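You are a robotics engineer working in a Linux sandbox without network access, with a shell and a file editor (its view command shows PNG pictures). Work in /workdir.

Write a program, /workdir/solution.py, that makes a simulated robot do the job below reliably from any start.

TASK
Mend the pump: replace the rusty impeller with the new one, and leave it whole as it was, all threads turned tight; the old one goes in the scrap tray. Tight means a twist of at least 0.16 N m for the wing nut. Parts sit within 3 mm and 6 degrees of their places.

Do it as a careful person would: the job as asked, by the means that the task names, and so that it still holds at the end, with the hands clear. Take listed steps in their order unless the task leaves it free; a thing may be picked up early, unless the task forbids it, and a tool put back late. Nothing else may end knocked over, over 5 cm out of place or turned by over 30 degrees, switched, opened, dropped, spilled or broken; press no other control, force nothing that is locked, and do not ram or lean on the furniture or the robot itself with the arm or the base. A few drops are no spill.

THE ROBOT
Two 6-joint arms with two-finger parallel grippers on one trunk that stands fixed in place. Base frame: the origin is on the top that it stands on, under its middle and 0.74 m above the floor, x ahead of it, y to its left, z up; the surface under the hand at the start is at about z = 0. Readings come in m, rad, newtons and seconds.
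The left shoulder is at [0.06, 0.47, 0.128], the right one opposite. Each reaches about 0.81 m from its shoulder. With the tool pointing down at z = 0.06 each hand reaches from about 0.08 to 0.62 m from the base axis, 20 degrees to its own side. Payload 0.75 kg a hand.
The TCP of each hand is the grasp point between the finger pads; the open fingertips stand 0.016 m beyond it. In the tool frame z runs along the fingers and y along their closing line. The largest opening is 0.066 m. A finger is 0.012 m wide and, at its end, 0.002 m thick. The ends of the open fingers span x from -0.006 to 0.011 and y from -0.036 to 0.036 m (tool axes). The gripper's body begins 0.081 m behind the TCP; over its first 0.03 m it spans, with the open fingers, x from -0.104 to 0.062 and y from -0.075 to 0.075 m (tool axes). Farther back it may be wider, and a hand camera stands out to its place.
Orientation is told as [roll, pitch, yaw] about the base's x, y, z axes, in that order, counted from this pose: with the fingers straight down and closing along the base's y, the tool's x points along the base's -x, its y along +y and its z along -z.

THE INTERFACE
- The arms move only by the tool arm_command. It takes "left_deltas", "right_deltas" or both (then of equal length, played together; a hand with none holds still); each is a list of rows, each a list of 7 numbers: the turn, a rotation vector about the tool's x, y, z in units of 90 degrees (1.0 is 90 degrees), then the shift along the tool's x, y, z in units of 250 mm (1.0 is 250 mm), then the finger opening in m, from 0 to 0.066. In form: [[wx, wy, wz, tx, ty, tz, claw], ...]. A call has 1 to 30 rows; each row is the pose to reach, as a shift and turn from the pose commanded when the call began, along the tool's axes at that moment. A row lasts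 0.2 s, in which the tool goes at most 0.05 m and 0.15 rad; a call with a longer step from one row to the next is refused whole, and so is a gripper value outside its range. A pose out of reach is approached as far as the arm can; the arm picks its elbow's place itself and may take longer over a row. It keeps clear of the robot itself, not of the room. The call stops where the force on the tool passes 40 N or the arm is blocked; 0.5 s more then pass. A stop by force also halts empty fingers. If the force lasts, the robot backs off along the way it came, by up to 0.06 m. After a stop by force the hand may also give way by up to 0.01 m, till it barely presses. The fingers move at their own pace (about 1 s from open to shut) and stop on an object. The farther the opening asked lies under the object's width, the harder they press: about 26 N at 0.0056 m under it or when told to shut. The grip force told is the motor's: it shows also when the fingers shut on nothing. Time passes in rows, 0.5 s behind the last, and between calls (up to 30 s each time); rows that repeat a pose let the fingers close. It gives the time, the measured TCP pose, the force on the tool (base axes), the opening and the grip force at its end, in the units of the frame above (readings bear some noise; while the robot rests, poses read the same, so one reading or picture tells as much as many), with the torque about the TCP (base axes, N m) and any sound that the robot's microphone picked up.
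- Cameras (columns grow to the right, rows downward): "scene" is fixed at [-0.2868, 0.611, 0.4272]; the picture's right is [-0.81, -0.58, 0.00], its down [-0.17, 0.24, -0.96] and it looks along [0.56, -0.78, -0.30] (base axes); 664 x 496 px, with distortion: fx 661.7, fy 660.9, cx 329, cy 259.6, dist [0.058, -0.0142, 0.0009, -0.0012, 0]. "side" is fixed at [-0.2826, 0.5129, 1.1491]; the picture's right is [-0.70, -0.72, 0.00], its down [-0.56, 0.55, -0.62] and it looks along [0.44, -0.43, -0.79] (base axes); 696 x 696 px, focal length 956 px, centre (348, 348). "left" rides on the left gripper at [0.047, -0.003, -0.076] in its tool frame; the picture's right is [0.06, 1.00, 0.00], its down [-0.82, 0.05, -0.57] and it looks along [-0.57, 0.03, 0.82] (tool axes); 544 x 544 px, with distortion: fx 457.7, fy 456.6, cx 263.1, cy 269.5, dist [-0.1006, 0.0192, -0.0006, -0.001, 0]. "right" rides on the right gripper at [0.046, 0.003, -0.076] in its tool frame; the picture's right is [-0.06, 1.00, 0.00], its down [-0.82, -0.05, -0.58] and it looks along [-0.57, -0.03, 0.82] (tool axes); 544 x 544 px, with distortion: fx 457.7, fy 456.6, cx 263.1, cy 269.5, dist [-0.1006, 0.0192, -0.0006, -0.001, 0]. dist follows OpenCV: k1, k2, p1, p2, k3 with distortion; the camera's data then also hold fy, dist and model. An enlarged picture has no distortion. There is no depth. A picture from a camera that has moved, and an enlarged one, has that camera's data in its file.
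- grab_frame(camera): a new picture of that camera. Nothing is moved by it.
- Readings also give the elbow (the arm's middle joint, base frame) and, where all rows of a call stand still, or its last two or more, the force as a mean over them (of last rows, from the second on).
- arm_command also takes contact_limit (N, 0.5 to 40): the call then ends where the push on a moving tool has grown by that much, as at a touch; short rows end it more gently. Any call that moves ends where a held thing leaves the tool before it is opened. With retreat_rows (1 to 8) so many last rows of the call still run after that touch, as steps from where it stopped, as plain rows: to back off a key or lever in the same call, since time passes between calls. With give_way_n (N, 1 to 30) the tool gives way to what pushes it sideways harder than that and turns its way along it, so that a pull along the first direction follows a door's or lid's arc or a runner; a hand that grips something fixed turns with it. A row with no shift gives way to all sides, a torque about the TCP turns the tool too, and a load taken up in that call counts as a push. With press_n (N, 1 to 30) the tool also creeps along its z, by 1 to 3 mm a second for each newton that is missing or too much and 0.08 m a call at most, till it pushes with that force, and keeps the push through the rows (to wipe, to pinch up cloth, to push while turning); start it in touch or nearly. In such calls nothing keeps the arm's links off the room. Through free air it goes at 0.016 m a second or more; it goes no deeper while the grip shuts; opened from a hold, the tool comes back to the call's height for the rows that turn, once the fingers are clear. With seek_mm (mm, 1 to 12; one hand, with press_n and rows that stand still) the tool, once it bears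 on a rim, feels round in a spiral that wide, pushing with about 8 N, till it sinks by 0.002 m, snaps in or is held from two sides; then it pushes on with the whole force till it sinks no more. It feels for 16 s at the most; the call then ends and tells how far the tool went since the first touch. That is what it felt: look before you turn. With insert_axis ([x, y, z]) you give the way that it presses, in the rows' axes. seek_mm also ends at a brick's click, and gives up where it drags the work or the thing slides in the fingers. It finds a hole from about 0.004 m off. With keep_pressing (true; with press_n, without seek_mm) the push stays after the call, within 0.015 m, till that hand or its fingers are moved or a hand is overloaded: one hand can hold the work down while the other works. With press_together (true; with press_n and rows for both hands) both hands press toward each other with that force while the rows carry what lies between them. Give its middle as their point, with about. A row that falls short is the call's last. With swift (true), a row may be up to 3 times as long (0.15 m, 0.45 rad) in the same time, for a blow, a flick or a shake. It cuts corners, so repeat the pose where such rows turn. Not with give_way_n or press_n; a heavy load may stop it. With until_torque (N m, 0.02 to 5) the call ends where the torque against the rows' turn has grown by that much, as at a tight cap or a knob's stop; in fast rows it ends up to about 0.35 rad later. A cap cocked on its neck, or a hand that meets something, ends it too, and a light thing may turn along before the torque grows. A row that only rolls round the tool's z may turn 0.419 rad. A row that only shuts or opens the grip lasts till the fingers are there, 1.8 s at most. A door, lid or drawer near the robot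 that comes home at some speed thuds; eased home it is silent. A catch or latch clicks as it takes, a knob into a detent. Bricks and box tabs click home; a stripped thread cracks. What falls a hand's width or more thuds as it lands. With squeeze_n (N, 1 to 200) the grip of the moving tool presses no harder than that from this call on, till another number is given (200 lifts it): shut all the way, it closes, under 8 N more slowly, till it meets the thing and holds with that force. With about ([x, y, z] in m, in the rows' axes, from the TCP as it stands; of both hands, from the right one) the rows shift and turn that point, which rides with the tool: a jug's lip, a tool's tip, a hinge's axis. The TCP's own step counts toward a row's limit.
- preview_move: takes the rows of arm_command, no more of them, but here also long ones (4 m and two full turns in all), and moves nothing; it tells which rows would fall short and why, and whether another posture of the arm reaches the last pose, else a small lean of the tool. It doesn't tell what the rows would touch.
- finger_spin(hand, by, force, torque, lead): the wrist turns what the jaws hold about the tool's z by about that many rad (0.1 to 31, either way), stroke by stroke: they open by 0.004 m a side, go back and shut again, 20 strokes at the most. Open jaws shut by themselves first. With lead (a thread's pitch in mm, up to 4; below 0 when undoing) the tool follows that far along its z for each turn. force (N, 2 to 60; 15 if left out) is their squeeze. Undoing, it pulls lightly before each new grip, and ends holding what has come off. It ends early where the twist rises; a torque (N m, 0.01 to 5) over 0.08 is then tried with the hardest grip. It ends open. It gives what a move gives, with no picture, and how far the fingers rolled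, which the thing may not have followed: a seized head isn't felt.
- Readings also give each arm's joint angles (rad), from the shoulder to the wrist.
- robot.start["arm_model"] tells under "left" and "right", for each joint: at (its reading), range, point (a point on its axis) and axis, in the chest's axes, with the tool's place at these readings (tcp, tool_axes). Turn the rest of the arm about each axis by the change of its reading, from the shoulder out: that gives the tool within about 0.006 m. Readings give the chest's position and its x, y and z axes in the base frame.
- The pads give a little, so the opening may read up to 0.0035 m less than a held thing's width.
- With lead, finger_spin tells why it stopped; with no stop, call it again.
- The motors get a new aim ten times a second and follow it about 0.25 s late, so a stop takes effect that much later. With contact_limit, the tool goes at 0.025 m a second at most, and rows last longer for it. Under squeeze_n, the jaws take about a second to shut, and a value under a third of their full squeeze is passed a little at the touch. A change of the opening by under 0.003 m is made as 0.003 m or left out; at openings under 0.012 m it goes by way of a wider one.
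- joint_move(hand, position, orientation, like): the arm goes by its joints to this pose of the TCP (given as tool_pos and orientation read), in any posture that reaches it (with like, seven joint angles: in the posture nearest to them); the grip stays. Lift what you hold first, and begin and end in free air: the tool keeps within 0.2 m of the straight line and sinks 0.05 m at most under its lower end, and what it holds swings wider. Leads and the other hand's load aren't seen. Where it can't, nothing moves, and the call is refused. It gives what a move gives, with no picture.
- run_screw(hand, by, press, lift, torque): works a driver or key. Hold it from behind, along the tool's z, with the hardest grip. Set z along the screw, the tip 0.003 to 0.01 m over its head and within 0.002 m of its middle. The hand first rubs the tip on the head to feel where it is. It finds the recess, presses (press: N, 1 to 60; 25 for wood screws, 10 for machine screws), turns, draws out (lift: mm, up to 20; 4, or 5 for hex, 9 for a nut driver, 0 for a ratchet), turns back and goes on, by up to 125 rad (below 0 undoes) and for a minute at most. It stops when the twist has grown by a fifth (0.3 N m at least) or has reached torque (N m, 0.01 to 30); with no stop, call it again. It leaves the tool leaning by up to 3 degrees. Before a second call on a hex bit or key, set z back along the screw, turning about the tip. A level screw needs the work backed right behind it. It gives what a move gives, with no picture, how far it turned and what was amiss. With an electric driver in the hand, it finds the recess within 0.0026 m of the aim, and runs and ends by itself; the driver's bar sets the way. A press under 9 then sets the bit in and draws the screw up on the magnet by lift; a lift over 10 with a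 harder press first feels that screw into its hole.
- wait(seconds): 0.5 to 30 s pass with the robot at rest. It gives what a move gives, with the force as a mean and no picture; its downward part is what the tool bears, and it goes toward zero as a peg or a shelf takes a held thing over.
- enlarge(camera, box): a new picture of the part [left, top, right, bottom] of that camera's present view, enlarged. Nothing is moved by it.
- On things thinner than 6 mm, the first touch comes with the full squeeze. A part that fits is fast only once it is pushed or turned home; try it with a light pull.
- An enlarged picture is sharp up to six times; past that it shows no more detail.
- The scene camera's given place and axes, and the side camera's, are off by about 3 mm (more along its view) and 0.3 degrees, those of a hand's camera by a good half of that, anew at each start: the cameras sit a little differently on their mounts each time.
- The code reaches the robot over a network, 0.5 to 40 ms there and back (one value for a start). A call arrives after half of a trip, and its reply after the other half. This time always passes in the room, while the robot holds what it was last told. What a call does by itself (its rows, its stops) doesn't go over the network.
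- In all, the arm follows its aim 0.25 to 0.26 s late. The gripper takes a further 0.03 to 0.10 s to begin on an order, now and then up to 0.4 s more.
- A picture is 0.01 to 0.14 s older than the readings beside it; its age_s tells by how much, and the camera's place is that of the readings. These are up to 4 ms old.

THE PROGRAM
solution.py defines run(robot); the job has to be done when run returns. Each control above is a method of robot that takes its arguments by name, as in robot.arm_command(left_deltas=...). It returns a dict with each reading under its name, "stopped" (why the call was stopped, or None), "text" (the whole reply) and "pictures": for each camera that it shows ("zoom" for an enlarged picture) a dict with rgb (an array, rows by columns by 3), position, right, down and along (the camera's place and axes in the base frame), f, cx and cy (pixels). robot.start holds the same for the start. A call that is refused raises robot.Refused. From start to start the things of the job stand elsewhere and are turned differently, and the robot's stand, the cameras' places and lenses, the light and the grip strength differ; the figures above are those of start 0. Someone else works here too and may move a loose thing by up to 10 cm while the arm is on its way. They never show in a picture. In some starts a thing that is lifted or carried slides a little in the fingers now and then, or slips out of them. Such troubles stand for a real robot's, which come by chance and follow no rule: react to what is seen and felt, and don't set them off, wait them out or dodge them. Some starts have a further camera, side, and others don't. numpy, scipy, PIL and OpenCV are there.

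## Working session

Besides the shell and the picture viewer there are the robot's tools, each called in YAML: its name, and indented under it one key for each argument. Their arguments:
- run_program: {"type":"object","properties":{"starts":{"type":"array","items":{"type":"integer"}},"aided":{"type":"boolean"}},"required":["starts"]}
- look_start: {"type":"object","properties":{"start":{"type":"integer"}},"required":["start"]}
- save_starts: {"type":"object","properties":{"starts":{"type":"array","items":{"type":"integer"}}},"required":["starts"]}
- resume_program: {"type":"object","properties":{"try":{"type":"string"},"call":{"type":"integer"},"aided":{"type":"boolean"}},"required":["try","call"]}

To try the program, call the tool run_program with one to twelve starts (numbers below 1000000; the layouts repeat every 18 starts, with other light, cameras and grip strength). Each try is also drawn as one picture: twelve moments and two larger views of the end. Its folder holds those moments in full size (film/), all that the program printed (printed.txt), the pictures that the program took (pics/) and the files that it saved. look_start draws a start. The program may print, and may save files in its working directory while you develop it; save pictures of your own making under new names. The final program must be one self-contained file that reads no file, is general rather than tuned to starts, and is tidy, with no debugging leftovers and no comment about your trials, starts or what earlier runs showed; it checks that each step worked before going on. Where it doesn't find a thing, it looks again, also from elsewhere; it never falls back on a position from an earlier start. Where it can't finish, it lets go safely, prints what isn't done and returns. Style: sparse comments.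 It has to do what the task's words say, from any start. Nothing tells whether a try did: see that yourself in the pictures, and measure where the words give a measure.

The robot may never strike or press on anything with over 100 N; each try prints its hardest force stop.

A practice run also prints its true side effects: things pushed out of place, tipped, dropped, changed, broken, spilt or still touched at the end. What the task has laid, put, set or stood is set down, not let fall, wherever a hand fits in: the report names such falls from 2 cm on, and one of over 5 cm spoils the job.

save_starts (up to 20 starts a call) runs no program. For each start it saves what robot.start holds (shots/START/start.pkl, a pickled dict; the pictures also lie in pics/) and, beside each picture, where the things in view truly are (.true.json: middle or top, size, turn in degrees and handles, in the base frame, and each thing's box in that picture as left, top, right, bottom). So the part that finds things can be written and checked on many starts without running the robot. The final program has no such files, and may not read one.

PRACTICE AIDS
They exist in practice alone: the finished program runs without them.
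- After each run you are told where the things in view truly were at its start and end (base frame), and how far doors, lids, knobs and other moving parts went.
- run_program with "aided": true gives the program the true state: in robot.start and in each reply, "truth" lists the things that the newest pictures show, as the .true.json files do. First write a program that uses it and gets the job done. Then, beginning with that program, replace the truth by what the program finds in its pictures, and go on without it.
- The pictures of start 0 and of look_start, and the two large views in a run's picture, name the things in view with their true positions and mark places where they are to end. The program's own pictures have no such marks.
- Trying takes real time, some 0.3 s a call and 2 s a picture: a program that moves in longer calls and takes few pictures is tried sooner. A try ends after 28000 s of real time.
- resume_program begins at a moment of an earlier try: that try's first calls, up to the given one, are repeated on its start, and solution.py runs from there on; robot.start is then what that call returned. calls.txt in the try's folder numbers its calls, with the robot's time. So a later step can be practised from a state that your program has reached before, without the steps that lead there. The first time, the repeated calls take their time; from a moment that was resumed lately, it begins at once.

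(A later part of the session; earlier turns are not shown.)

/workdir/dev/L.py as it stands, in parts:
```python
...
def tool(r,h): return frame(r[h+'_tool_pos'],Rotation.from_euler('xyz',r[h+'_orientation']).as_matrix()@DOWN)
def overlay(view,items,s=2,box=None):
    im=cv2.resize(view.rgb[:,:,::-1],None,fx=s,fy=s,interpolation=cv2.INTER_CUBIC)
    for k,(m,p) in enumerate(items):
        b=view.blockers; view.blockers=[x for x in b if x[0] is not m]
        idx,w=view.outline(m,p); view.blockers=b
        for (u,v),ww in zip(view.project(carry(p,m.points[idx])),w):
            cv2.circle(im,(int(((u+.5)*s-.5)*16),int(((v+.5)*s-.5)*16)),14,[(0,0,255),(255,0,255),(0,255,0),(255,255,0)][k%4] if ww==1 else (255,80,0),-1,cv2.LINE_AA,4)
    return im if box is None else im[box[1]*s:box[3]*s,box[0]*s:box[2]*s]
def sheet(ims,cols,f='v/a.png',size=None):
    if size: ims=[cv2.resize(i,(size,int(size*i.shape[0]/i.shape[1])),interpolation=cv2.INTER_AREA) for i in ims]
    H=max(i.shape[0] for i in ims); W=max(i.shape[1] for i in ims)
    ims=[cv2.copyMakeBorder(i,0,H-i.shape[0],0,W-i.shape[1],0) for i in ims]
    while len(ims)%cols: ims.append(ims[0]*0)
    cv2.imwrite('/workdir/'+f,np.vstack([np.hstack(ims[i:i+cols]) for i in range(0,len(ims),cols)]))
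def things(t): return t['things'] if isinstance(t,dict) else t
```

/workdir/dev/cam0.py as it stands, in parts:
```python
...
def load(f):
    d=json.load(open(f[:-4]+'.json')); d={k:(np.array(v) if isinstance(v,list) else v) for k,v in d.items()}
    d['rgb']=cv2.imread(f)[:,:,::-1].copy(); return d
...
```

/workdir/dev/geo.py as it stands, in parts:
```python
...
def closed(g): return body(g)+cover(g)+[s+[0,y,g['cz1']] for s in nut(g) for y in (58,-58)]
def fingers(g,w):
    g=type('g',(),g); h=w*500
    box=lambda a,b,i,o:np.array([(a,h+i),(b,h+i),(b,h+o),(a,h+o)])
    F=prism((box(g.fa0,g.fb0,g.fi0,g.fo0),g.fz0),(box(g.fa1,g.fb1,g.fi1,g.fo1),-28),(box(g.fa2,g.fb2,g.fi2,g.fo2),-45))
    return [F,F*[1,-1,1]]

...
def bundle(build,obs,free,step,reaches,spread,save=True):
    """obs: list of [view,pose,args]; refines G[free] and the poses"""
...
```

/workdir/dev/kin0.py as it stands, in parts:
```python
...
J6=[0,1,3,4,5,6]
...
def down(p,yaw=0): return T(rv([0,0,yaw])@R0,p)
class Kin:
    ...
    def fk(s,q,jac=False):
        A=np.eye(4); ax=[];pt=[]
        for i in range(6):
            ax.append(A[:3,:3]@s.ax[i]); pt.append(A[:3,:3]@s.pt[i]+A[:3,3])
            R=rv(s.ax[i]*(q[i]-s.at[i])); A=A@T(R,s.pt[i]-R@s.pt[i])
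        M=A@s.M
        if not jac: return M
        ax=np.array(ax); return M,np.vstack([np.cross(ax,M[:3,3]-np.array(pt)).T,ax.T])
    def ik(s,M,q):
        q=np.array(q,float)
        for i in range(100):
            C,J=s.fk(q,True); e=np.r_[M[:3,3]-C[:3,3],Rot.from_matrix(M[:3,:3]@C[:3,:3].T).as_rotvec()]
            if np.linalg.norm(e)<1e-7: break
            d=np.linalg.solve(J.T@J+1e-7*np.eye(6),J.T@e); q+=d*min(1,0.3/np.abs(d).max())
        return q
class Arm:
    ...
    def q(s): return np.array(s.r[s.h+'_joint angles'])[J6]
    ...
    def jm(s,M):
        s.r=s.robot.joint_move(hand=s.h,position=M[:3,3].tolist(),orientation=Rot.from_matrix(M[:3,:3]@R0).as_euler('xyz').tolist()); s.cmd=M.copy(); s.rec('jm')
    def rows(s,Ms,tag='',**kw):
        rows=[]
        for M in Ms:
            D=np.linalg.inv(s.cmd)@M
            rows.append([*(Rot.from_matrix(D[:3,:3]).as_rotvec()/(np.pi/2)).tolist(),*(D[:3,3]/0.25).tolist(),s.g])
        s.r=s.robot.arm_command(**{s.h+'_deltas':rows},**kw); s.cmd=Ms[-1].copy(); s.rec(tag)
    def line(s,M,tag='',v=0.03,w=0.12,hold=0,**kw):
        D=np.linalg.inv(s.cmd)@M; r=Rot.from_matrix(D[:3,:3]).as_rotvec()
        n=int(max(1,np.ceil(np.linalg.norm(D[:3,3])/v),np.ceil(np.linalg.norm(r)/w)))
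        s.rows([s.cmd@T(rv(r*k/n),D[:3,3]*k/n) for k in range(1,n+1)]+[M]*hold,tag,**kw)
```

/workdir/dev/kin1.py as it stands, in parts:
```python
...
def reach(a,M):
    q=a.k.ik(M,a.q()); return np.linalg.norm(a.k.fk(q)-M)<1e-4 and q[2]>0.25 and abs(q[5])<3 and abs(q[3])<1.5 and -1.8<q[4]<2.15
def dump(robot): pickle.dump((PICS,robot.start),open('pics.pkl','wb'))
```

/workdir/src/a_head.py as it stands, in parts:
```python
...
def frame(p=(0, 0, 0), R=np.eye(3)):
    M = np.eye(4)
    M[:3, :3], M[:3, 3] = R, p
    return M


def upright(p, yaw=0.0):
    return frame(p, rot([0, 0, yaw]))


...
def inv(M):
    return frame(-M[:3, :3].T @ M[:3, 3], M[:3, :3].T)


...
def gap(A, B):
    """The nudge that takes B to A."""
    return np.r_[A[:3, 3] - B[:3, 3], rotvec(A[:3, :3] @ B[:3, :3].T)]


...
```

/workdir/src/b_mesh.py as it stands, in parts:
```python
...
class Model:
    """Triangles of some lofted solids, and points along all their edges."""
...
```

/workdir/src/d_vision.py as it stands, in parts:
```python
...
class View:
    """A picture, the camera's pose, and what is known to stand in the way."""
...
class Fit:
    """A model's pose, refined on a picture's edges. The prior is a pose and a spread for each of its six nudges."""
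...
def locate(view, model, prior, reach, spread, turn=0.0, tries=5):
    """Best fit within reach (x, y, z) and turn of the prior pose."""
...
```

View /workdir/v/a.png

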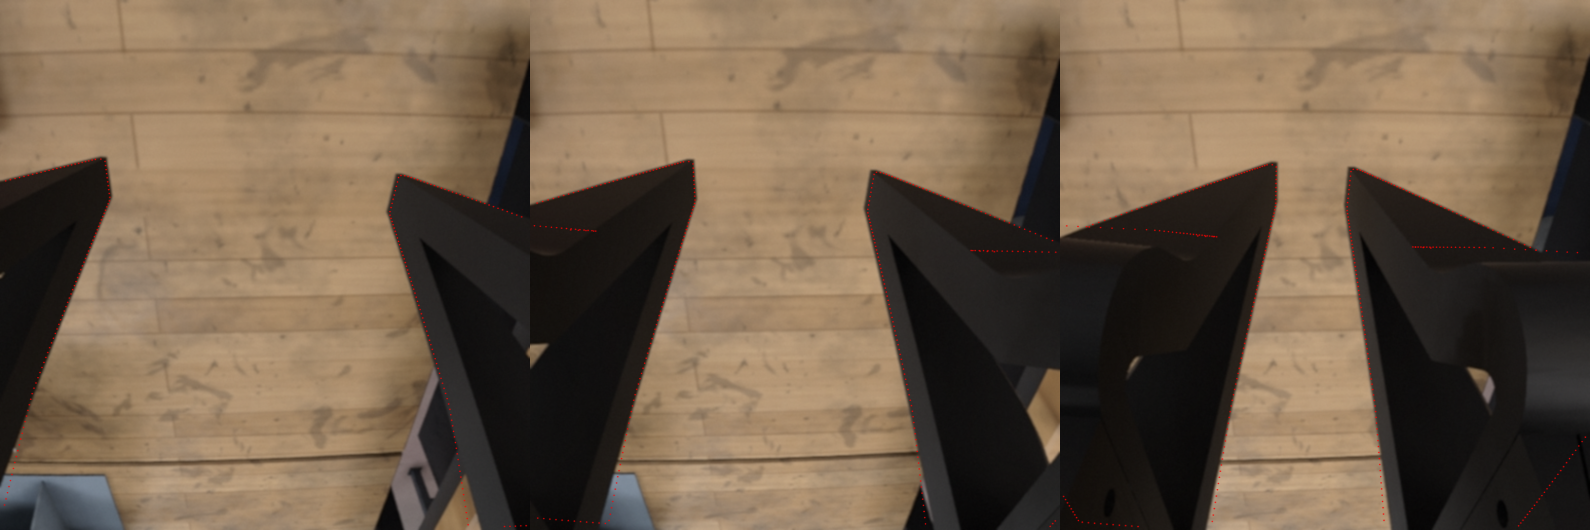

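```bash
cd /workdir; cat > dev/t3.py <<'E'
exec(open('dev/L.py').read())
D={s:pickle.load(open(f'runs/008_start{s}/pics.pkl','rb')) for s in (0,1,7)}
obs=[];meta=[]
for s,i,p,sc in pickle.load(open('dev/fits1.pkl','rb')):
    l=D[s][0][i]; v=View(l['pic']); v.lab=None; v.blockers=[(Model(fingers(G,l['r'][l['h']+'_width']+0*0.002),4),tool(l['r'],l['h']))]
    if sc>0.24 and sc<1: obs.append([v,p,()]); meta.append((s,i))
free='px py pr pz bx by wr wz tx ty tz0 tz1 hr hz0 lw ly lr lz0 oy oz orad ox ox2 ohex ob ox3 cz0 cc cw cy cr nr ni nz nc br bz0 bz1 ur uz uc ui wt w0z w1x w1z w2x w2z w3z w4x w4z w5x w5z w6z'.split()
sp=[1,1,1,1,1,1]
bundle(closed,obs[::3],'px py pz bx by oy oz ox ox2 ox3 orad'.split(),2.0,[10,8,6,5,4],sp)
M=Model(closed(G),2.0)
for o in obs: o[1]=Fit(o[0],M,o[1],o[1],sp,(8,6,4,3,2,2)).pose
bundle(closed,obs,free,1.5,[3,3,2.5,2,2,1.5,1.5,1.5],sp)
M=Model(closed(G),2.0)
sheet([overlay(o[0],[(M,o[1])]) for o in obs[18:24:4]],2,size=800)
E
time python3 dev/t3.py
```

```text
score 0.336 px=56.58 py=62.59 pz=5.84 bx=44.40 by=50.41 oy=-22.28 oz=83.58 ox=75.34 ox2=80.37 ox3=99.10 orad=9.44
score 0.431 px=56.32 py=62.36 pr=10.25 pz=6.58 bx=44.24 by=50.23 wr=7.17 wz=8.55 tx=55.42 ty=20.07 tz0=19.33 tz1=49.24 hr=44.10 hz0=70.89 lw=11.28 ly=69.17 lr=10.80 lz0=83.27 oy=-22.08 oz=84.06 orad=9.45 ox=75.52 ox2=80.76 ohex=11.87 ob=6.31 ox3=99.38 cz0=95.19 cc=0.98 cw=11.20 cy=69.23 cr=7.39 nr=14.83 ni=10.77 nz=125.69 nc=0.41 br=16.03 bz0=121.43 bz1=123.79 ur=8.32 uz=11.14 uc=0.21 ui=4.13 wt=1.83 w0z=2.63 w1x=13.25 w1z=5.30 w2x=19.40 w2z=13.84 w3z=19.13 w4x=16.07 w4z=22.33 w5x=10.93 w5z=20.13 w6z=11.84
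real	0m39.792s
user	1m16.091s
sys	0m0.432s
```

View /workdir/v/a.png

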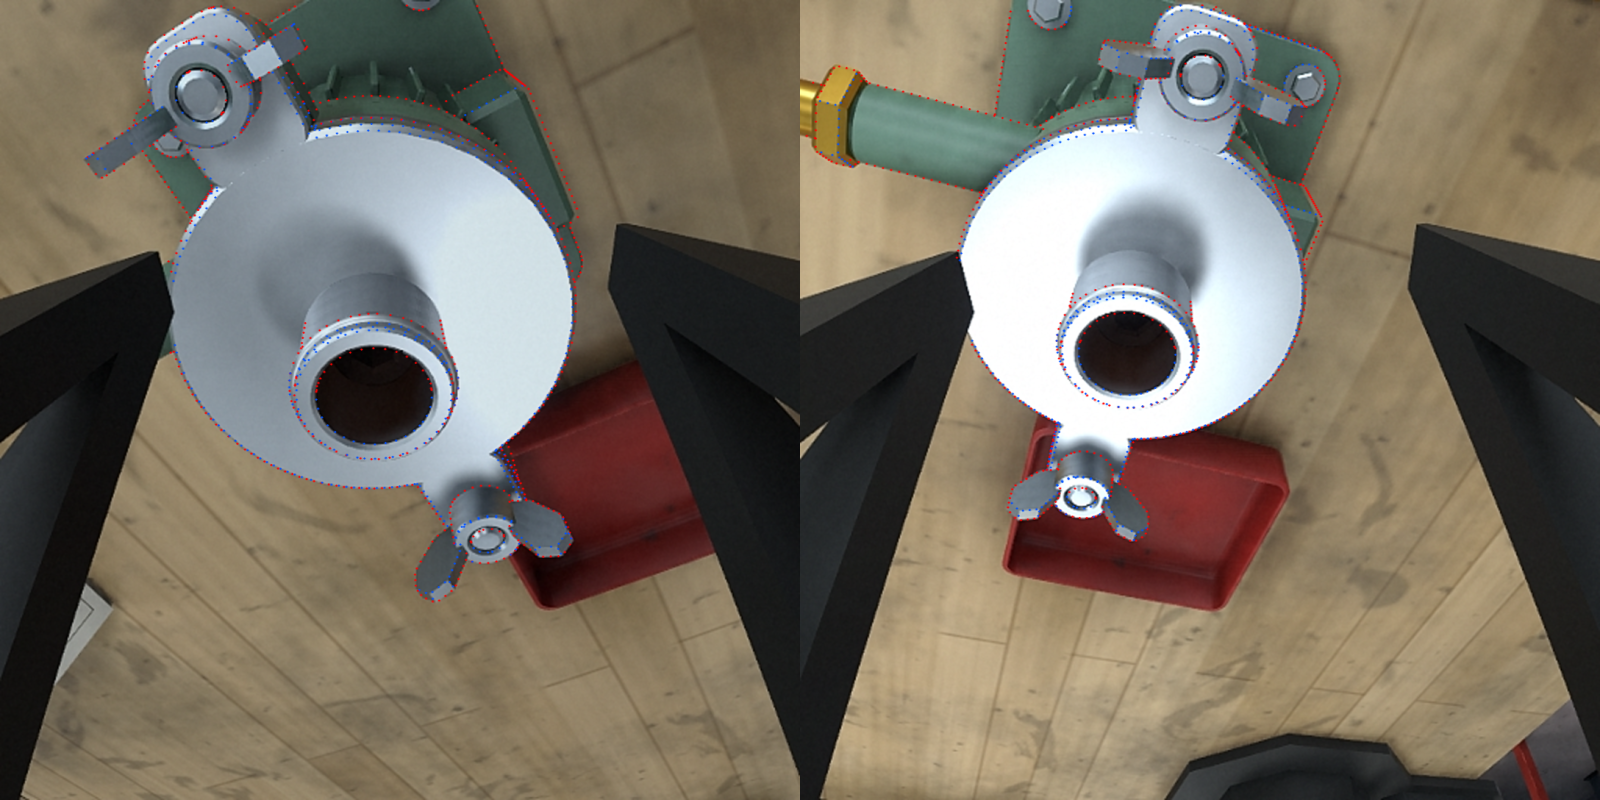

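```bash
cd /workdir; python3 - <<'E'
import json
G=json.load(open('dev/G.json'))
G.update(px=56,py=62,pr=10,pz=6,bx=44,by=50,wr=7,wz=7.5,tx=55.5,ty=20,tz0=19,tz1=49,hr=44,hz0=70,lw=11,ly=69,lr=10.5,lz0=83,oy=-22,oz=84,orad=9.5,ox=75,ox2=80.5,ohex=11.8,ob=6.3,ox3=99,cz0=96,cc=1,cw=11,cy=69,cr=7.2,nr=14.9,ni=10.8,nz=125.8,nc=.5,br=16,bz0=121,bz1=124,ur=8.3,uz=11.2,uc=.4,ui=4.1,wt=1.75)
json.dump(G,open('dev/G.json','w'))
E
cat > dev/t4.py <<'E'
exec(open('dev/L.py').read())
Mc=Model([x-[0,0,100] for x in closed(G)],2.0); c=frame([0,0,0.1]); out=[]
for s in (0,1,7):
    L,st=pickle.load(open(f'runs/008_start{s}/pics.pkl','rb'))
    P=[t['centre'] for t in things(st['truth']) if t['name']=='pump cover'][0]
    for i,l in enumerate(L):
        if l['tag']!='view': continue
        v=View(l['pic']); F=Model(fingers(G,l['r'][l['h']+'_width']),4); Tl=tool(l['r'],l['h']); v.blockers=[(F,Tl)]
        pr=upright([P[0],P[1],0.1])
        f=locate(v,Mc,pr,(.02,.02,.012),[.02,.02,.02,.1,.1,.1],0.1)
        f=Fit(v,Mc,f.pose,pr,[.02,.02,.02,.1,.1,.1],(9,6,4,3,2,1.5))
        out.append(dict(s=s,h=l['h'],r=l['r'],cam=v.pose,pose=f.pose,score=f.score,info=f.information,P=pr,model=st['arm_model'],cmd=l['cmd']))
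print(np.sort([o['score'] for o in out])[:20])
pickle.dump(out,open('dev/fits2.pkl','wb'))
E
python3 dev/t4.py
cat > dev/t5.py <<'E'
exec(open('dev/L.py').read())
sys.path.insert(0,'dev'); from kin0 import Kin,J6
from scipy.optimize import least_squares
O=pickle.load(open('dev/fits2.pkl','rb'))
def grav(k,q):
    M,J=k.fk(q,True); a=q[1]; b=q[1]+q[3-1]; 
    return M,J
for s in (0,1,7):
  for h in ('left','right'):
    os_=[o for o in O if o['s']==s and o['h']==h and o['score']>0.3]
    k=Kin({'arm_model':os_[0]['model'],'chest position':[0,0,.128]},h)
    A=[];y=[];Q=[]
    for o in os_:
        T=tool(o['r'],h); q=k.ik(T,np.array(o['r'][h+'_joint angles'])[J6]); M,J=k.fk(q,True)
        true=o['P']@inv(o['pose'])@T
        e=gap(true,T); R=T[:3,:3]; qc=k.ik(o['cmd'],q)
        A.append((q,J,R,qc)); y.append(e)
    y=np.array(y); W=np.array([1e3]*3+[300]*3)
    def fit(name,feat):
        X=np.vstack([feat(*a)*W[:,None] for a in A]); Y=(y*W).ravel()
        p=np.linalg.solve(X.T@X+np.eye(X.shape[1])*30,X.T@Y); r=(Y-X@p).reshape(-1,6)/W*[1e3,1e3,1e3,57.3,57.3,57.3]
        print('  %-8s'%name,'rms',np.sqrt((r**2).mean(0)).round(2),'p',(p*1e3).round(1))
    print(s,h,len(os_),'mean',(y.mean(0)*[1e3,1e3,1e3,57.3,57.3,57.3]).round(1),'std',(y.std(0)*[1e3,1e3,1e3,57.3,57.3,57.3]).round(2))
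    cam=lambda R:np.vstack([R,np.zeros((3,3))])*0.3
    fit('off',lambda q,J,R,qc:np.c_[J,cam(R)])
    fit('off+sag',lambda q,J,R,qc:np.c_[J,cam(R),J[:,1]*J[2,1]*2,J[:,2]*J[2,2]*3,J[:,4]*J[2,4]*5,J[:,3]*J[2,3]*5])
    fit('+base',lambda q,J,R,qc:np.c_[J,cam(R),J[:,1]*J[2,1]*2,J[:,2]*J[2,2]*3,J[:,4]*J[2,4]*5,J[:,3]*J[2,3]*5,np.eye(6)])
    fit('+lash',lambda q,J,R,qc:np.c_[J,cam(R),J[:,1]*J[2,1]*2,J[:,2]*J[2,2]*3,J[:,4]*J[2,4]*5,J[:,3]*J[2,3]*5,J*np.sign(qc-q+[0,.018,.015,0,0,0])])
E
python3 dev/t5.py
```

```text
[0.331 0.347 0.351 0.359 0.366 0.369 0.37  0.372 0.373 0.373 0.374 0.374 0.378 0.38  0.381 0.381 0.384 0.384 0.385 0.385]
0 left 18 mean [ 4.6  6.4  1.3  2.8 -0.4 -2.4] std [1.41 0.68 0.83 0.22 0.34 0.34]
  off      rms [0.82 0.89 0.63 0.14 0.16 0.06] p [ -1.9  19.  -17.5 -26.6  38.8 -47.5   1.2   6.1 -16.8]
  off+sag  rms [0.82 0.91 0.34 0.14 0.13 0.06] p [ -1.9  23.8 -42.7 -26.8  42.  -47.6   1.4   6.1 -14.5   4.  -23.6   4.4  -4.1]
  +base    rms [0.32 0.27 0.19 0.11 0.07 0.07] p [ 10.3   5.4 -11.5 -23.6  39.  -37.5   2.3   3.6   7.9  -2.9  -4.9 -13.4 -16.2   7.3   0.4   5.5   2.4  -3.1   2.4]
  +lash    rms [0.83 0.8  0.35 0.14 0.13 0.06] p [ -1.9  22.8 -44.5 -26.9  42.1 -47.8   2.3   6.2 -15.    2.3 -24.9   7.5  -4.2  -0.8  -0.3  -0.4  -0.2  -0.8  -1.4]
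0 right 18 mean [-1.6  3.6 -0.8  1.4  0.8  3.6] std [1.05 1.52 0.75 0.57 0.34 0.13]
  off      rms [0.35 0.43 0.67 0.15 0.13 0.07] p [ -3.   -6.5  -0.6  23.6  -7.4 -65.3  -8.    0.8  13.5]
  off+sag  rms [0.25 0.44 0.29 0.13 0.09 0.1 ] p [ -3.  -11.3  13.7  23.7  -3.8 -65.5  -7.7   0.9  17.   -4.8  20.  -28.5 -15.2]
  +base    rms [0.2  0.21 0.15 0.09 0.09 0.07] p [ -5.3   4.5  -7.1  19.7 -12.4 -74.9  -8.3   0.2  19.4   0.2  -0.2 -17.6 -15.7  -3.2  -1.7   5.2   1.5   3.6  -6.9]
  +lash    rms [0.26 0.42 0.28 0.13 0.09 0.09] p [ -3.  -11.4  13.3  23.7  -3.1 -65.6  -7.8   0.9  17.8  -4.9  20.3 -28.4 -15.9   0.2  -0.   -0.2   0.1  -0.3  -0.9]
1 left 18 mean [ 3.8  1.3 -3.   2.2 -1.1  1.2] std [2.   0.51 0.65 0.22 0.36 0.38]
  off      rms [0.32 0.34 0.36 0.12 0.11 0.06] p [  4.2  13.5 -11.2 -33.4  26.7  23.5  -9.5  -1.9  -0.6]
  off+sag  rms [0.33 0.37 0.22 0.09 0.09 0.07] p [  4.3  22.7 -21.  -33.5  28.5  23.5  -9.5  -1.8   0.9   9.1  -8.6   1.4  -6.3]
  +base    rms [0.21 0.13 0.22 0.1  0.08 0.05] p [ 14.4  14.1 -13.8 -32.4  20.6  27.1  -8.4  -5.1  12.1   4.2  -8.5  -3.1  -6.9   5.6   2.    3.6   4.7   0.5   6.6]
  +lash    rms [0.32 0.38 0.25 0.08 0.09 0.06] p [  4.3  22.1 -22.7 -33.4  29.5  23.6  -9.7  -1.7   1.8   8.7  -9.5   1.9  -8.2   0.1   0.3   0.4   0.2  -0.2  -0.7]
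1 right 18 mean [ 1.1  2.4 -4.4 -0.4 -1.3 -0.4] std [1.69 1.27 0.49 0.31 0.2  0.15]
  off      rms [0.22 0.18 0.27 0.13 0.23 0.07] p [ 11.5   6.   -4.  -23.1  -6.3  19.1  -4.1  -5.1   9.6]
  off+sag  rms [0.28 0.24 0.41 0.12 0.2  0.08] p [ 11.4  11.2  -4.  -22.9  -3.2  19.1  -4.   -5.1  12.3   5.8   3.2 -12.2  -9.9]
  +base    rms [0.27 0.34 0.36 0.11 0.15 0.08] p [  3.   12.3 -19.2 -21.2 -12.9  13.   -4.3  -6.8  21.    6.7 -11.1  -7.6  -2.7  -4.2  -0.7   2.  -11.9   3.3   2.5]
  +lash    rms [0.32 0.25 0.34 0.11 0.19 0.08] p [ 11.5  14.5  -8.7 -23.1  -2.8  19.2  -4.5  -5.3  12.9   9.6  -1.5  -7.   -6.6  -0.1   1.2   0.9  -1.1  -0.4   0.1]
7 left 18 mean [ 4.3  5.7 -0.9  2.1  0.2 -3.1] std [1.2  0.6  0.76 0.23 0.26 0.22]
  off      rms [0.52 0.41 0.47 0.16 0.2  0.1 ] p [ -8.2  10.4 -17.8 -10.3  40.6 -63.7  -1.1   4.1   6.1]
  off+sag  rms [0.57 0.43 0.35 0.12 0.19 0.1 ] p [ -8.2  19.8 -29.7 -10.4  42.1 -63.7  -0.8   4.1   7.3  10.5 -11.1   2.7  -7.5]
  +base    rms [0.34 0.27 0.4  0.11 0.11 0.08] p [ 12.9  15.6 -29.9 -14.6  30.5 -43.8  -1.6  -0.9  19.2   8.5 -17.5   1.7  -4.9   7.4   4.8   4.1   6.7   7.4   1.4]
  +lash    rms [0.54 0.38 0.36 0.12 0.19 0.09] p [ -8.4  20.2 -28.  -10.4  41.8 -64.   -0.6   4.1   7.   10.8  -9.3   2.4  -6.7  -0.5   0.3   0.4  -0.3   0.   -1.2]
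7 right 18 mean [ 1.5  1.4  0.4 -1.5 -2.4  1.3] std [0.79 0.96 0.72 0.25 0.18 0.3 ]
  off      rms [0.35 0.39 0.5  0.13 0.1  0.08] p [ 18.9  15.9  -8.2 -49.3   1.7  -8.7  -0.6  -3.8 -19.5]
  off+sag  rms [0.35 0.39 0.48 0.12 0.1  0.09] p [ 18.9  15.7 -22.2 -49.3   4.   -8.7  -0.5  -3.9 -17.8  -0.8 -12.5   0.5  -3.3]
  +base    rms [0.27 0.27 0.41 0.1  0.08 0.08] p [ 12.7  24.5  -3.6 -40.8  -1.3 -13.7  -0.1  -4.6  -4.3   4.5  -2.7  -9.9 -15.9  -1.4   1.1   8.7   4.6 -10.9   0.1]
  +lash    rms [0.34 0.41 0.46 0.11 0.1  0.08] p [ 18.8  15.1 -25.9 -49.4   5.5  -8.7   0.1  -3.9 -17.   -2.2 -14.   -0.7  -3.8  -0.3   0.4   0.6  -0.2   0.3  -1.3]
```

```bash
cd /workdir; cat dev/kin0.py dev/kin1.py - > solution.py <<'E'
def run(robot):
    rng=np.random.default_rng(2); out={}
    A={h:Arm(robot,h) for h in ('left','right')}
    for h,s in (('left',1),('right',-1)): A[h].jm(down([0.25,0.40*s,0.25]))
    for h,s in (('left',1),('right',-1)):
        a=A[h]
        for i in range(10):
            while True:
                P=np.array([rng.uniform(.13,.3),s*rng.uniform(-.03,.33),0.]); P[2]=rng.uniform(.17,.2)
                if reach(a,down(P+[0,0,.012])): break
            a.line(down(P,0),'far')
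            q=a.k.ik(a.cmd,a.q())
            for j in range(5):
                d=rng.choice([-1,1],6)*rng.uniform(0,1,6)*[.02,.03,.03,.02,.02,.03]
                a.line(a.k.fk(q+d),'near',hold=j%2)
        a.line(down([0.25,0.40*s,0.25])); out[h]=a.log
    pickle.dump((out,{k:v for k,v in robot.start.items() if k!='pictures'}),open('log.pkl','wb'))
E
cat > dev/an2.py <<'E'
import sys,glob; sys.path.insert(0,'dev')
from kin0 import *
np.set_printoptions(linewidth=200,suppress=True,precision=1)
ALL=[]
for f in sorted(glob.glob('runs/011*/log.pkl')):
  out,st=pickle.load(open(f,'rb'))
  for h,log in out.items():
    k=Kin(st,h); Q=np.array([np.array(l['r'][h+'_joint angles'])[J6] for l in log]); C=np.array([k.ik(l['cmd'],q) for l,q in zip(log,Q)])
    dq=np.diff(Q,axis=0); lag=(Q-C)[1:]; Q=Q[1:]
    Js=np.array([k.fk(q,True)[1] for q in Q]); line=f[5:16]+' '+h[0]
    for j in range(6):
        m=np.abs(dq[:,j])>0.0025; X=np.c_[np.ones(len(Q)),-np.sign(dq[:,j])]
        if j==1: X=np.c_[-Js[:,2,1]*2-0,X[:,1],np.ones(len(Q))*0]
        p=np.linalg.lstsq(X[m],lag[m,j],rcond=None)[0]; line+=' | %5.1f %4.1f (%.1f)'%(p[0]*1e3,p[1]*1e3,np.std(lag[m,j]-X[m]@p)*1e3)
    print(line); ALL.append((Q,dq,lag,Js))
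Q,dq,lag,Js=[np.concatenate(x) for x in zip(*ALL)]
for j in (1,2):
    m=np.abs(dq[:,j])>0.0025; s=-np.sign(dq[:,j]); r=-Js[:,2,j]
    X=np.c_[r*0+1,r,s,s*r]; p=np.linalg.lstsq(X[m],lag[m,j],rcond=None)[0]; print(j,p*1e3,np.std(lag[m,j]-X[m]@p)*1e3,r.min()*1e3,r.max()*1e3)
for j in range(6):
    for lo,hi in((.001,.0025),(.0025,.006),(.006,.015),(.015,.04),(.04,9)):
        m=(np.abs(dq[:,j])>lo)&(np.abs(dq[:,j])<=hi); c={1:None,2:None}
        base=np.zeros(len(Q))
        if j in(1,2):
            r=-Js[:,2,j]; mm=np.abs(dq[:,j])>0.0025; X=np.c_[r*0+1,r,-np.sign(dq[:,j])]; base=X[:,:2]@np.linalg.lstsq(X[mm],lag[mm,j],rcond=None)[0][:2]
        x=-(lag[m,j]-base[m])*np.sign(dq[m,j])*1e3
        print('J%d %4.1f+-%.1f n=%d'%(j+1,x.mean(),x.std(),m.sum()),end='; ')
    print()
E
```

```text
(no output)
```

run_program:
  starts: [0,1,7,12]
  aided: true

```text
start 0: the program ran to its end; ended at 123 s after 124 calls; force stops 0; side effects: none; picture: runs/011_start0/film.png
truly, at the start (base frame, m): new impeller middle [0.186, -0.137, 0.014], turned 3.0 degrees; pump cover middle [0.31, -0.003, 0.109], turned -90.0 degrees; wing nut middle [0.31, 0.055, 0.113], turned -90.0 degrees; wing nut middle [0.31, -0.061, 0.113], turned -90.0 degrees; rusty impeller middle [0.31, -0.003, 0.094], turned -90.0 degrees; scrap top [0.271, 0.153, 0.004], turned 179.0 degrees; scrap tray middle [0.271, 0.153, 0.014], turned 179.0 degrees; pump leaflet middle [0.614, -0.097, 0.133], turned -93.0 degrees
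truly, at the end (base frame, m): new impeller middle [0.186, -0.137, 0.014], turned 3.0 degrees; pump cover middle [0.31, -0.003, 0.109], turned -90.0 degrees; wing nut middle [0.31, 0.055, 0.113], turned -90.0 degrees; wing nut middle [0.31, -0.061, 0.113], turned -90.0 degrees; scrap top [0.271, 0.153, 0.004], turned 179.0 degrees; scrap tray middle [0.271, 0.153, 0.014], turned 179.0 degrees

start 1: the program ran to its end; ended at 124 s after 124 calls; force stops 0; side effects: none; picture: runs/011_start1/film.png
truly, at the start (base frame, m): new impeller middle [0.395, -0.327, 0.014], turned 28.0 degrees; pump cover middle [0.26, -0.053, 0.109], turned -90.0 degrees; wing nut middle [0.26, 0.005, 0.113], turned -90.0 degrees; wing nut middle [0.26, -0.111, 0.113], turned -90.0 degrees; rusty impeller middle [0.26, -0.053, 0.094], turned -90.0 degrees; scrap top [0.265, 0.163, 0.004], turned -22.0 degrees; scrap tray middle [0.265, 0.163, 0.014], turned -22.0 degrees; pump leaflet middle [0.565, 0.075, 0.133], turned -90.0 degrees
truly, at the end (base frame, m): new impeller middle [0.395, -0.327, 0.014], turned 28.0 degrees; pump cover middle [0.26, -0.053, 0.109], turned -90.0 degrees; wing nut middle [0.26, 0.005, 0.113], turned -90.0 degrees; wing nut middle [0.26, -0.111, 0.113], turned -90.0 degrees; rusty impeller middle [0.26, -0.053, 0.094], turned -90.0 degrees; scrap top [0.265, 0.163, 0.004], turned -22.0 degrees; scrap tray middle [0.265, 0.163, 0.014], turned -22.0 degrees

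start 7: the program ran to its end; ended at 121 s after 124 calls; force stops 0; side effects: none; picture: runs/011_start7/film.png
truly, at the start (base frame, m): new impeller middle [0.264, -0.212, 0.014], turned -18.0 degrees; pump cover middle [0.26, 0.047, 0.109], turned -90.0 degrees; wing nut middle [0.26, 0.105, 0.113], turned -90.0 degrees; wing nut middle [0.26, -0.011, 0.113], turned -90.0 degrees; rusty impeller middle [0.26, 0.047, 0.094], turned -90.0 degrees; scrap top [0.168, 0.194, 0.004], turned -55.0 degrees; scrap tray middle [0.168, 0.194, 0.014], turned -55.0 degrees; pump leaflet middle [0.565, 0.125, 0.133], turned -90.0 degrees
truly, at the end (base frame, m): new impeller middle [0.264, -0.212, 0.014], turned -18.0 degrees; pump cover middle [0.26, 0.047, 0.109], turned -90.0 degrees; wing nut middle [0.26, 0.105, 0.113], turned -90.0 degrees; wing nut middle [0.26, -0.011, 0.113], turned -90.0 degrees; rusty impeller middle [0.26, 0.047, 0.094], turned -90.0 degrees; scrap top [0.168, 0.194, 0.004], turned -55.0 degrees; scrap tray middle [0.168, 0.194, 0.014], turned -55.0 degrees; tool battery middle [0.28, 0.84, 0.168], turned -90.0 degrees; pump leaflet middle [0.565, 0.125, 0.133], turned -90.0 degrees

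start 12: the program ran to its end; ended at 124 s after 124 calls; force stops 0; side effects: none; picture: runs/011_start12/film.png
truly, at the start (base frame, m): new impeller middle [0.332, -0.186, 0.014], turned -106.0 degrees; pump cover middle [0.26, 0.047, 0.109], turned -90.0 degrees; wing nut middle [0.26, 0.105, 0.113], turned -90.0 degrees; wing nut middle [0.26, -0.011, 0.113], turned -90.0 degrees; rusty impeller middle [0.26, 0.047, 0.094], turned -90.0 degrees; scrap top [0.21, 0.21, 0.004], turned 153.0 degrees; pump leaflet middle [0.524, 0.171, 0.133], turned -80.0 degrees; scrap tray middle [0.21, 0.21, 0.014], turned 153.0 degrees
truly, at the end (base frame, m): new impeller middle [0.332, -0.186, 0.014], turned -106.0 degrees; pump cover middle [0.26, 0.047, 0.109], turned -90.0 degrees; wing nut middle [0.26, 0.105, 0.113], turned -90.0 degrees; wing nut middle [0.26, -0.011, 0.113], turned -90.0 degrees; rusty impeller middle [0.26, 0.047, 0.094], turned -90.0 degrees; scrap top [0.21, 0.21, 0.004], turned 153.0 degrees; scrap tray middle [0.21, 0.21, 0.014], turned 153.0 degrees; pump leaflet middle [0.524, 0.171, 0.133], turned -80.0 degrees
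```

```bash
cd /workdir; python3 dev/an2.py
```

```text
011_start0/ l |   0.3  4.2 (2.9) |  20.5  8.3 (5.7) |   8.0  8.6 (6.2) |  -0.9  2.3 (1.9) |   0.4  0.7 (4.7) |   1.2  4.5 (3.0)
011_start0/ r |   0.0  5.5 (1.8) |  18.4  9.5 (5.2) |  11.0  8.2 (6.3) |  -0.0  1.6 (2.0) |  -1.0  1.4 (4.0) |  -0.5  6.1 (3.2)
011_start1/ l |   1.0  4.7 (2.6) |  18.2  8.5 (4.1) |   8.9  9.8 (3.7) |  -1.1  2.7 (2.0) |  -0.2  1.3 (3.1) |   1.0  4.4 (3.1)
011_start1/ r |   0.2  4.7 (2.2) |  19.2  9.1 (4.0) |  10.3  9.6 (4.1) |   0.7  2.3 (2.4) |  -1.2  1.5 (2.9) |  -0.8  6.0 (4.1)
011_start12 l |   0.9  4.3 (2.5) |  18.3  7.9 (6.3) |   9.7  8.0 (3.4) |  -0.7  1.3 (2.1) |   0.6  0.8 (2.8) |   0.7  5.1 (3.3)
011_start12 r |  -0.3  3.9 (2.0) |  19.7  9.5 (4.9) |   9.6  8.1 (5.1) |   0.6  1.6 (2.1) |  -0.6  0.4 (3.1) |  -0.1  5.7 (3.3)
011_start7/ l |   1.4  4.4 (3.1) |  16.4  9.0 (4.5) |  10.8  9.4 (4.8) |  -0.6  1.8 (2.1) |  -0.6  1.3 (3.7) |   1.4  5.8 (3.9)
011_start7/ r |  -1.5  3.5 (2.8) |  20.9  9.6 (4.8) |   8.4  8.6 (5.9) |   0.6  2.8 (2.1) |  -0.2  1.7 (4.2) |  -1.1  7.2 (3.9)
1 [-6.6 57.5  0.9 24. ] 4.310167840103352 183.0588158541358 519.8361187041471
2 [ 24.4 -50.8  -0.2  30.7] 5.200582988708046 280.11221958350404 302.93601388415317
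J1  2.1+-4.2 n=60; J1  4.3+-2.1 n=57; J1  4.7+-2.8 n=126; J1  3.8+-2.2 n=66; J1  4.4+-3.1 n=84; 
J2  3.0+-6.1 n=56; J2  5.7+-6.6 n=45; J2  9.8+-3.8 n=93; J2  9.7+-3.6 n=120; J2 10.9+-5.4 n=88; 
J3  3.5+-6.0 n=48; J3  6.7+-4.9 n=59; J3  7.8+-5.1 n=96; J3  8.5+-4.9 n=120; J3 11.7+-4.7 n=93; 
J4  0.4+-2.4 n=67; J4  1.7+-2.3 n=104; J4  2.2+-2.3 n=175; J4  2.1+-2.1 n=86; J4  nan+-nan n=0; 
J5  0.6+-3.4 n=52; J5  1.1+-3.5 n=75; J5  0.8+-3.5 n=167; J5  0.9+-3.9 n=106; J5  2.3+-4.0 n=61; 
J6  1.8+-4.7 n=31; J6  4.5+-4.5 n=52; J6  5.5+-3.6 n=145; J6  5.3+-3.3 n=121; J6  6.8+-3.6 n=90; /workdir/dev/an2.py:27: RuntimeWarning: Mean of empty slice.
  print('J%d %4.1f+-%.1f n=%d'%(j+1,x.mean(),x.std(),m.sum()),end='; ')
numpy/_core/_methods.py:144: RuntimeWarning: invalid value encountered in scalar divide
  ret = ret.dtype.type(ret / rcount)
numpy/_core/_methods.py:222: RuntimeWarning: Degrees of freedom <= 0 for slice
  ret = _var(a, axis=axis, dtype=dtype, out=out, ddof=ddof,
numpy/_core/_methods.py:180: RuntimeWarning: invalid value encountered in divide
  arrmean = um.true_divide(arrmean, div, out=arrmean,
numpy/_core/_methods.py:214: RuntimeWarning: invalid value encountered in scalar divide
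  ret = ret.dtype.type(ret / rcount)
```

```bash
cd /workdir; cat dev/kin0.py dev/kin1.py - > solution.py <<'E'
def run(robot):
    L=Arm(robot,'left'); L.jm(down([0.25,0.40,0.25]))
    a=Arm(robot,'right'); a.jm(down([0.28,-0.06,0.17]))
    q=a.k.ik(a.cmd,a.q())
    for j,st,n in ((0,.001,30),(1,.0015,40),(2,.001,50),(3,.001,30),(4,.001,40)):
        for sg in (1,-1):
            out=[];q0=a.q(); oth=0
            for i in range(n):
                q[j]+=sg*st; p=a.q(); a.rows([a.k.fk(q)]); out.append(int(round((a.q()-p)[j]*1e3))); oth=oth+(np.abs(a.q()-p)>0.0005)
            print(j+1,sg,' '.join(map(str,out)),oth)
    out=[]
    for i in range(20):
        p=a.q(); a.rows([a.cmd]); out.append(np.round((a.q()-p)*1e3).astype(int))
    print(np.array(out).T)
E
```

```text
(no output)
```

run_program:
  starts: [0]
  aided: true

```text
start 0: the program ran to its end; ended at 294 s after 402 calls; force stops 0; side effects: none; picture: runs/012_start0/film.png
truly, at the start (base frame, m): new impeller middle [0.186, -0.137, 0.014], turned 3.0 degrees; pump cover middle [0.31, -0.003, 0.109], turned -90.0 degrees; wing nut middle [0.31, 0.055, 0.113], turned -90.0 degrees; wing nut middle [0.31, -0.061, 0.113], turned -90.0 degrees; rusty impeller middle [0.31, -0.003, 0.094], turned -90.0 degrees; scrap top [0.271, 0.153, 0.004], turned 179.0 degrees; scrap tray middle [0.271, 0.153, 0.014], turned 179.0 degrees; pump leaflet middle [0.614, -0.097, 0.133], turned -93.0 degrees
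truly, at the end (base frame, m): new impeller middle [0.186, -0.137, 0.014], turned 3.0 degrees; pump cover middle [0.31, -0.003, 0.109], turned -90.0 degrees; wing nut middle [0.31, 0.055, 0.113], turned -90.0 degrees; wing nut middle [0.31, -0.061, 0.113], turned -90.0 degrees; rusty impeller middle [0.31, -0.003, 0.094], turned -90.0 degrees; scrap top [0.271, 0.153, 0.004], turned 179.0 degrees; scrap tray middle [0.271, 0.153, 0.014], turned 179.0 degrees; pump leaflet middle [0.614, -0.097, 0.133], turned -93.0 degrees
1 1 0 0 0 0 0 0 0 0 1 0 2 0 0 4 0 1 2 0 0 2 0 0 3 0 2 2 0 2 1 0 [11  3  6  1  7  1]
1 -1 0 0 0 0 0 2 0 0 0 -2 0 0 0 0 -1 -2 0 -2 -2 0 -5 -2 0 -1 0 0 -2 0 0 -2 [11  1  3  2  7  1]
2 1 0 2 0 0 0 3 0 2 0 2 5 0 0 2 3 2 2 2 3 0 2 2 3 2 0 0 2 1 4 0 0 0 5 0 0 7 0 0 0 7 [ 0 21  6  9 26  2]
2 -1 0 0 0 0 0 0 0 0 0 0 0 -2 0 0 0 0 -3 -2 0 -2 0 0 -5 -2 -1 -4 0 -2 -1 0 0 -7 0 -2 0 -4 0 0 -1 0 [ 1 14  7  6 26  3]
3 1 0 1 0 2 4 0 1 0 0 4 2 7 0 0 0 0 0 0 0 0 1 0 0 4 0 2 0 3 0 0 0 0 5 2 2 2 1 0 0 -1 3 0 2 0 2 3 2 2 1 -1 [ 1  9 25  9 27  0]
3 -1 0 0 0 0 0 0 -7 -2 0 0 -2 0 0 0 0 -2 0 -3 -2 -2 0 0 0 0 0 0 -5 0 0 0 0 -2 -1 -4 -2 0 0 0 0 -3 0 0 -2 -2 -3 -2 0 0 0 0 [ 0  1 17  0 22  4]
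4 1 0 0 0 0 1 0 0 0 0 0 0 2 4 0 0 0 0 0 7 0 0 0 0 3 2 0 7 0 0 0 [0 1 5 7 7 0]
4 -1 0 0 0 0 0 0 0 -2 0 0 0 0 -10 0 0 0 0 0 0 0 0 0 -11 0 0 0 0 0 0 0 [0 0 5 3 3 0]
5 1 0 0 0 7 0 0 0 0 3 0 0 0 0 5 0 0 0 0 6 0 0 0 0 3 0 0 0 5 2 0 0 0 4 0 0 0 0 5 0 0 [0 1 2 1 9 0]
5 -1 0 0 0 0 0 0 0 -5 -2 0 -2 0 0 0 0 2 -7 0 0 -2 0 0 0 0 0 -7 0 0 -2 0 0 0 0 -7 0 -1 1 -1 0 0 [ 0  0  5  9 12  0]
[[ 0  0  0  0  0  0  0  0  0  0  0  0  0  0  0  0  0  0  0  0]
 [ 0  0  0  2  0  0  0  0  0  0  0  0  0  0  0  0  0  0  0  0]
 [ 0  0  0  0  0  0 -2  0  0  0  0  0  0  0  0  0  0  0  0  0]
 [ 0  0  0  0  0  0  0  0  0  0  0  0  0  0  0  0  0  0  0  0]
 [ 0  0  0  0  0  0  0  0  0  0  0  0  0  0  0  0  0  0  0  0]
 [ 0  0  0  0  0  0  0  0  0  0  0  0  0  0  0  0  0  0  0  0]]
```

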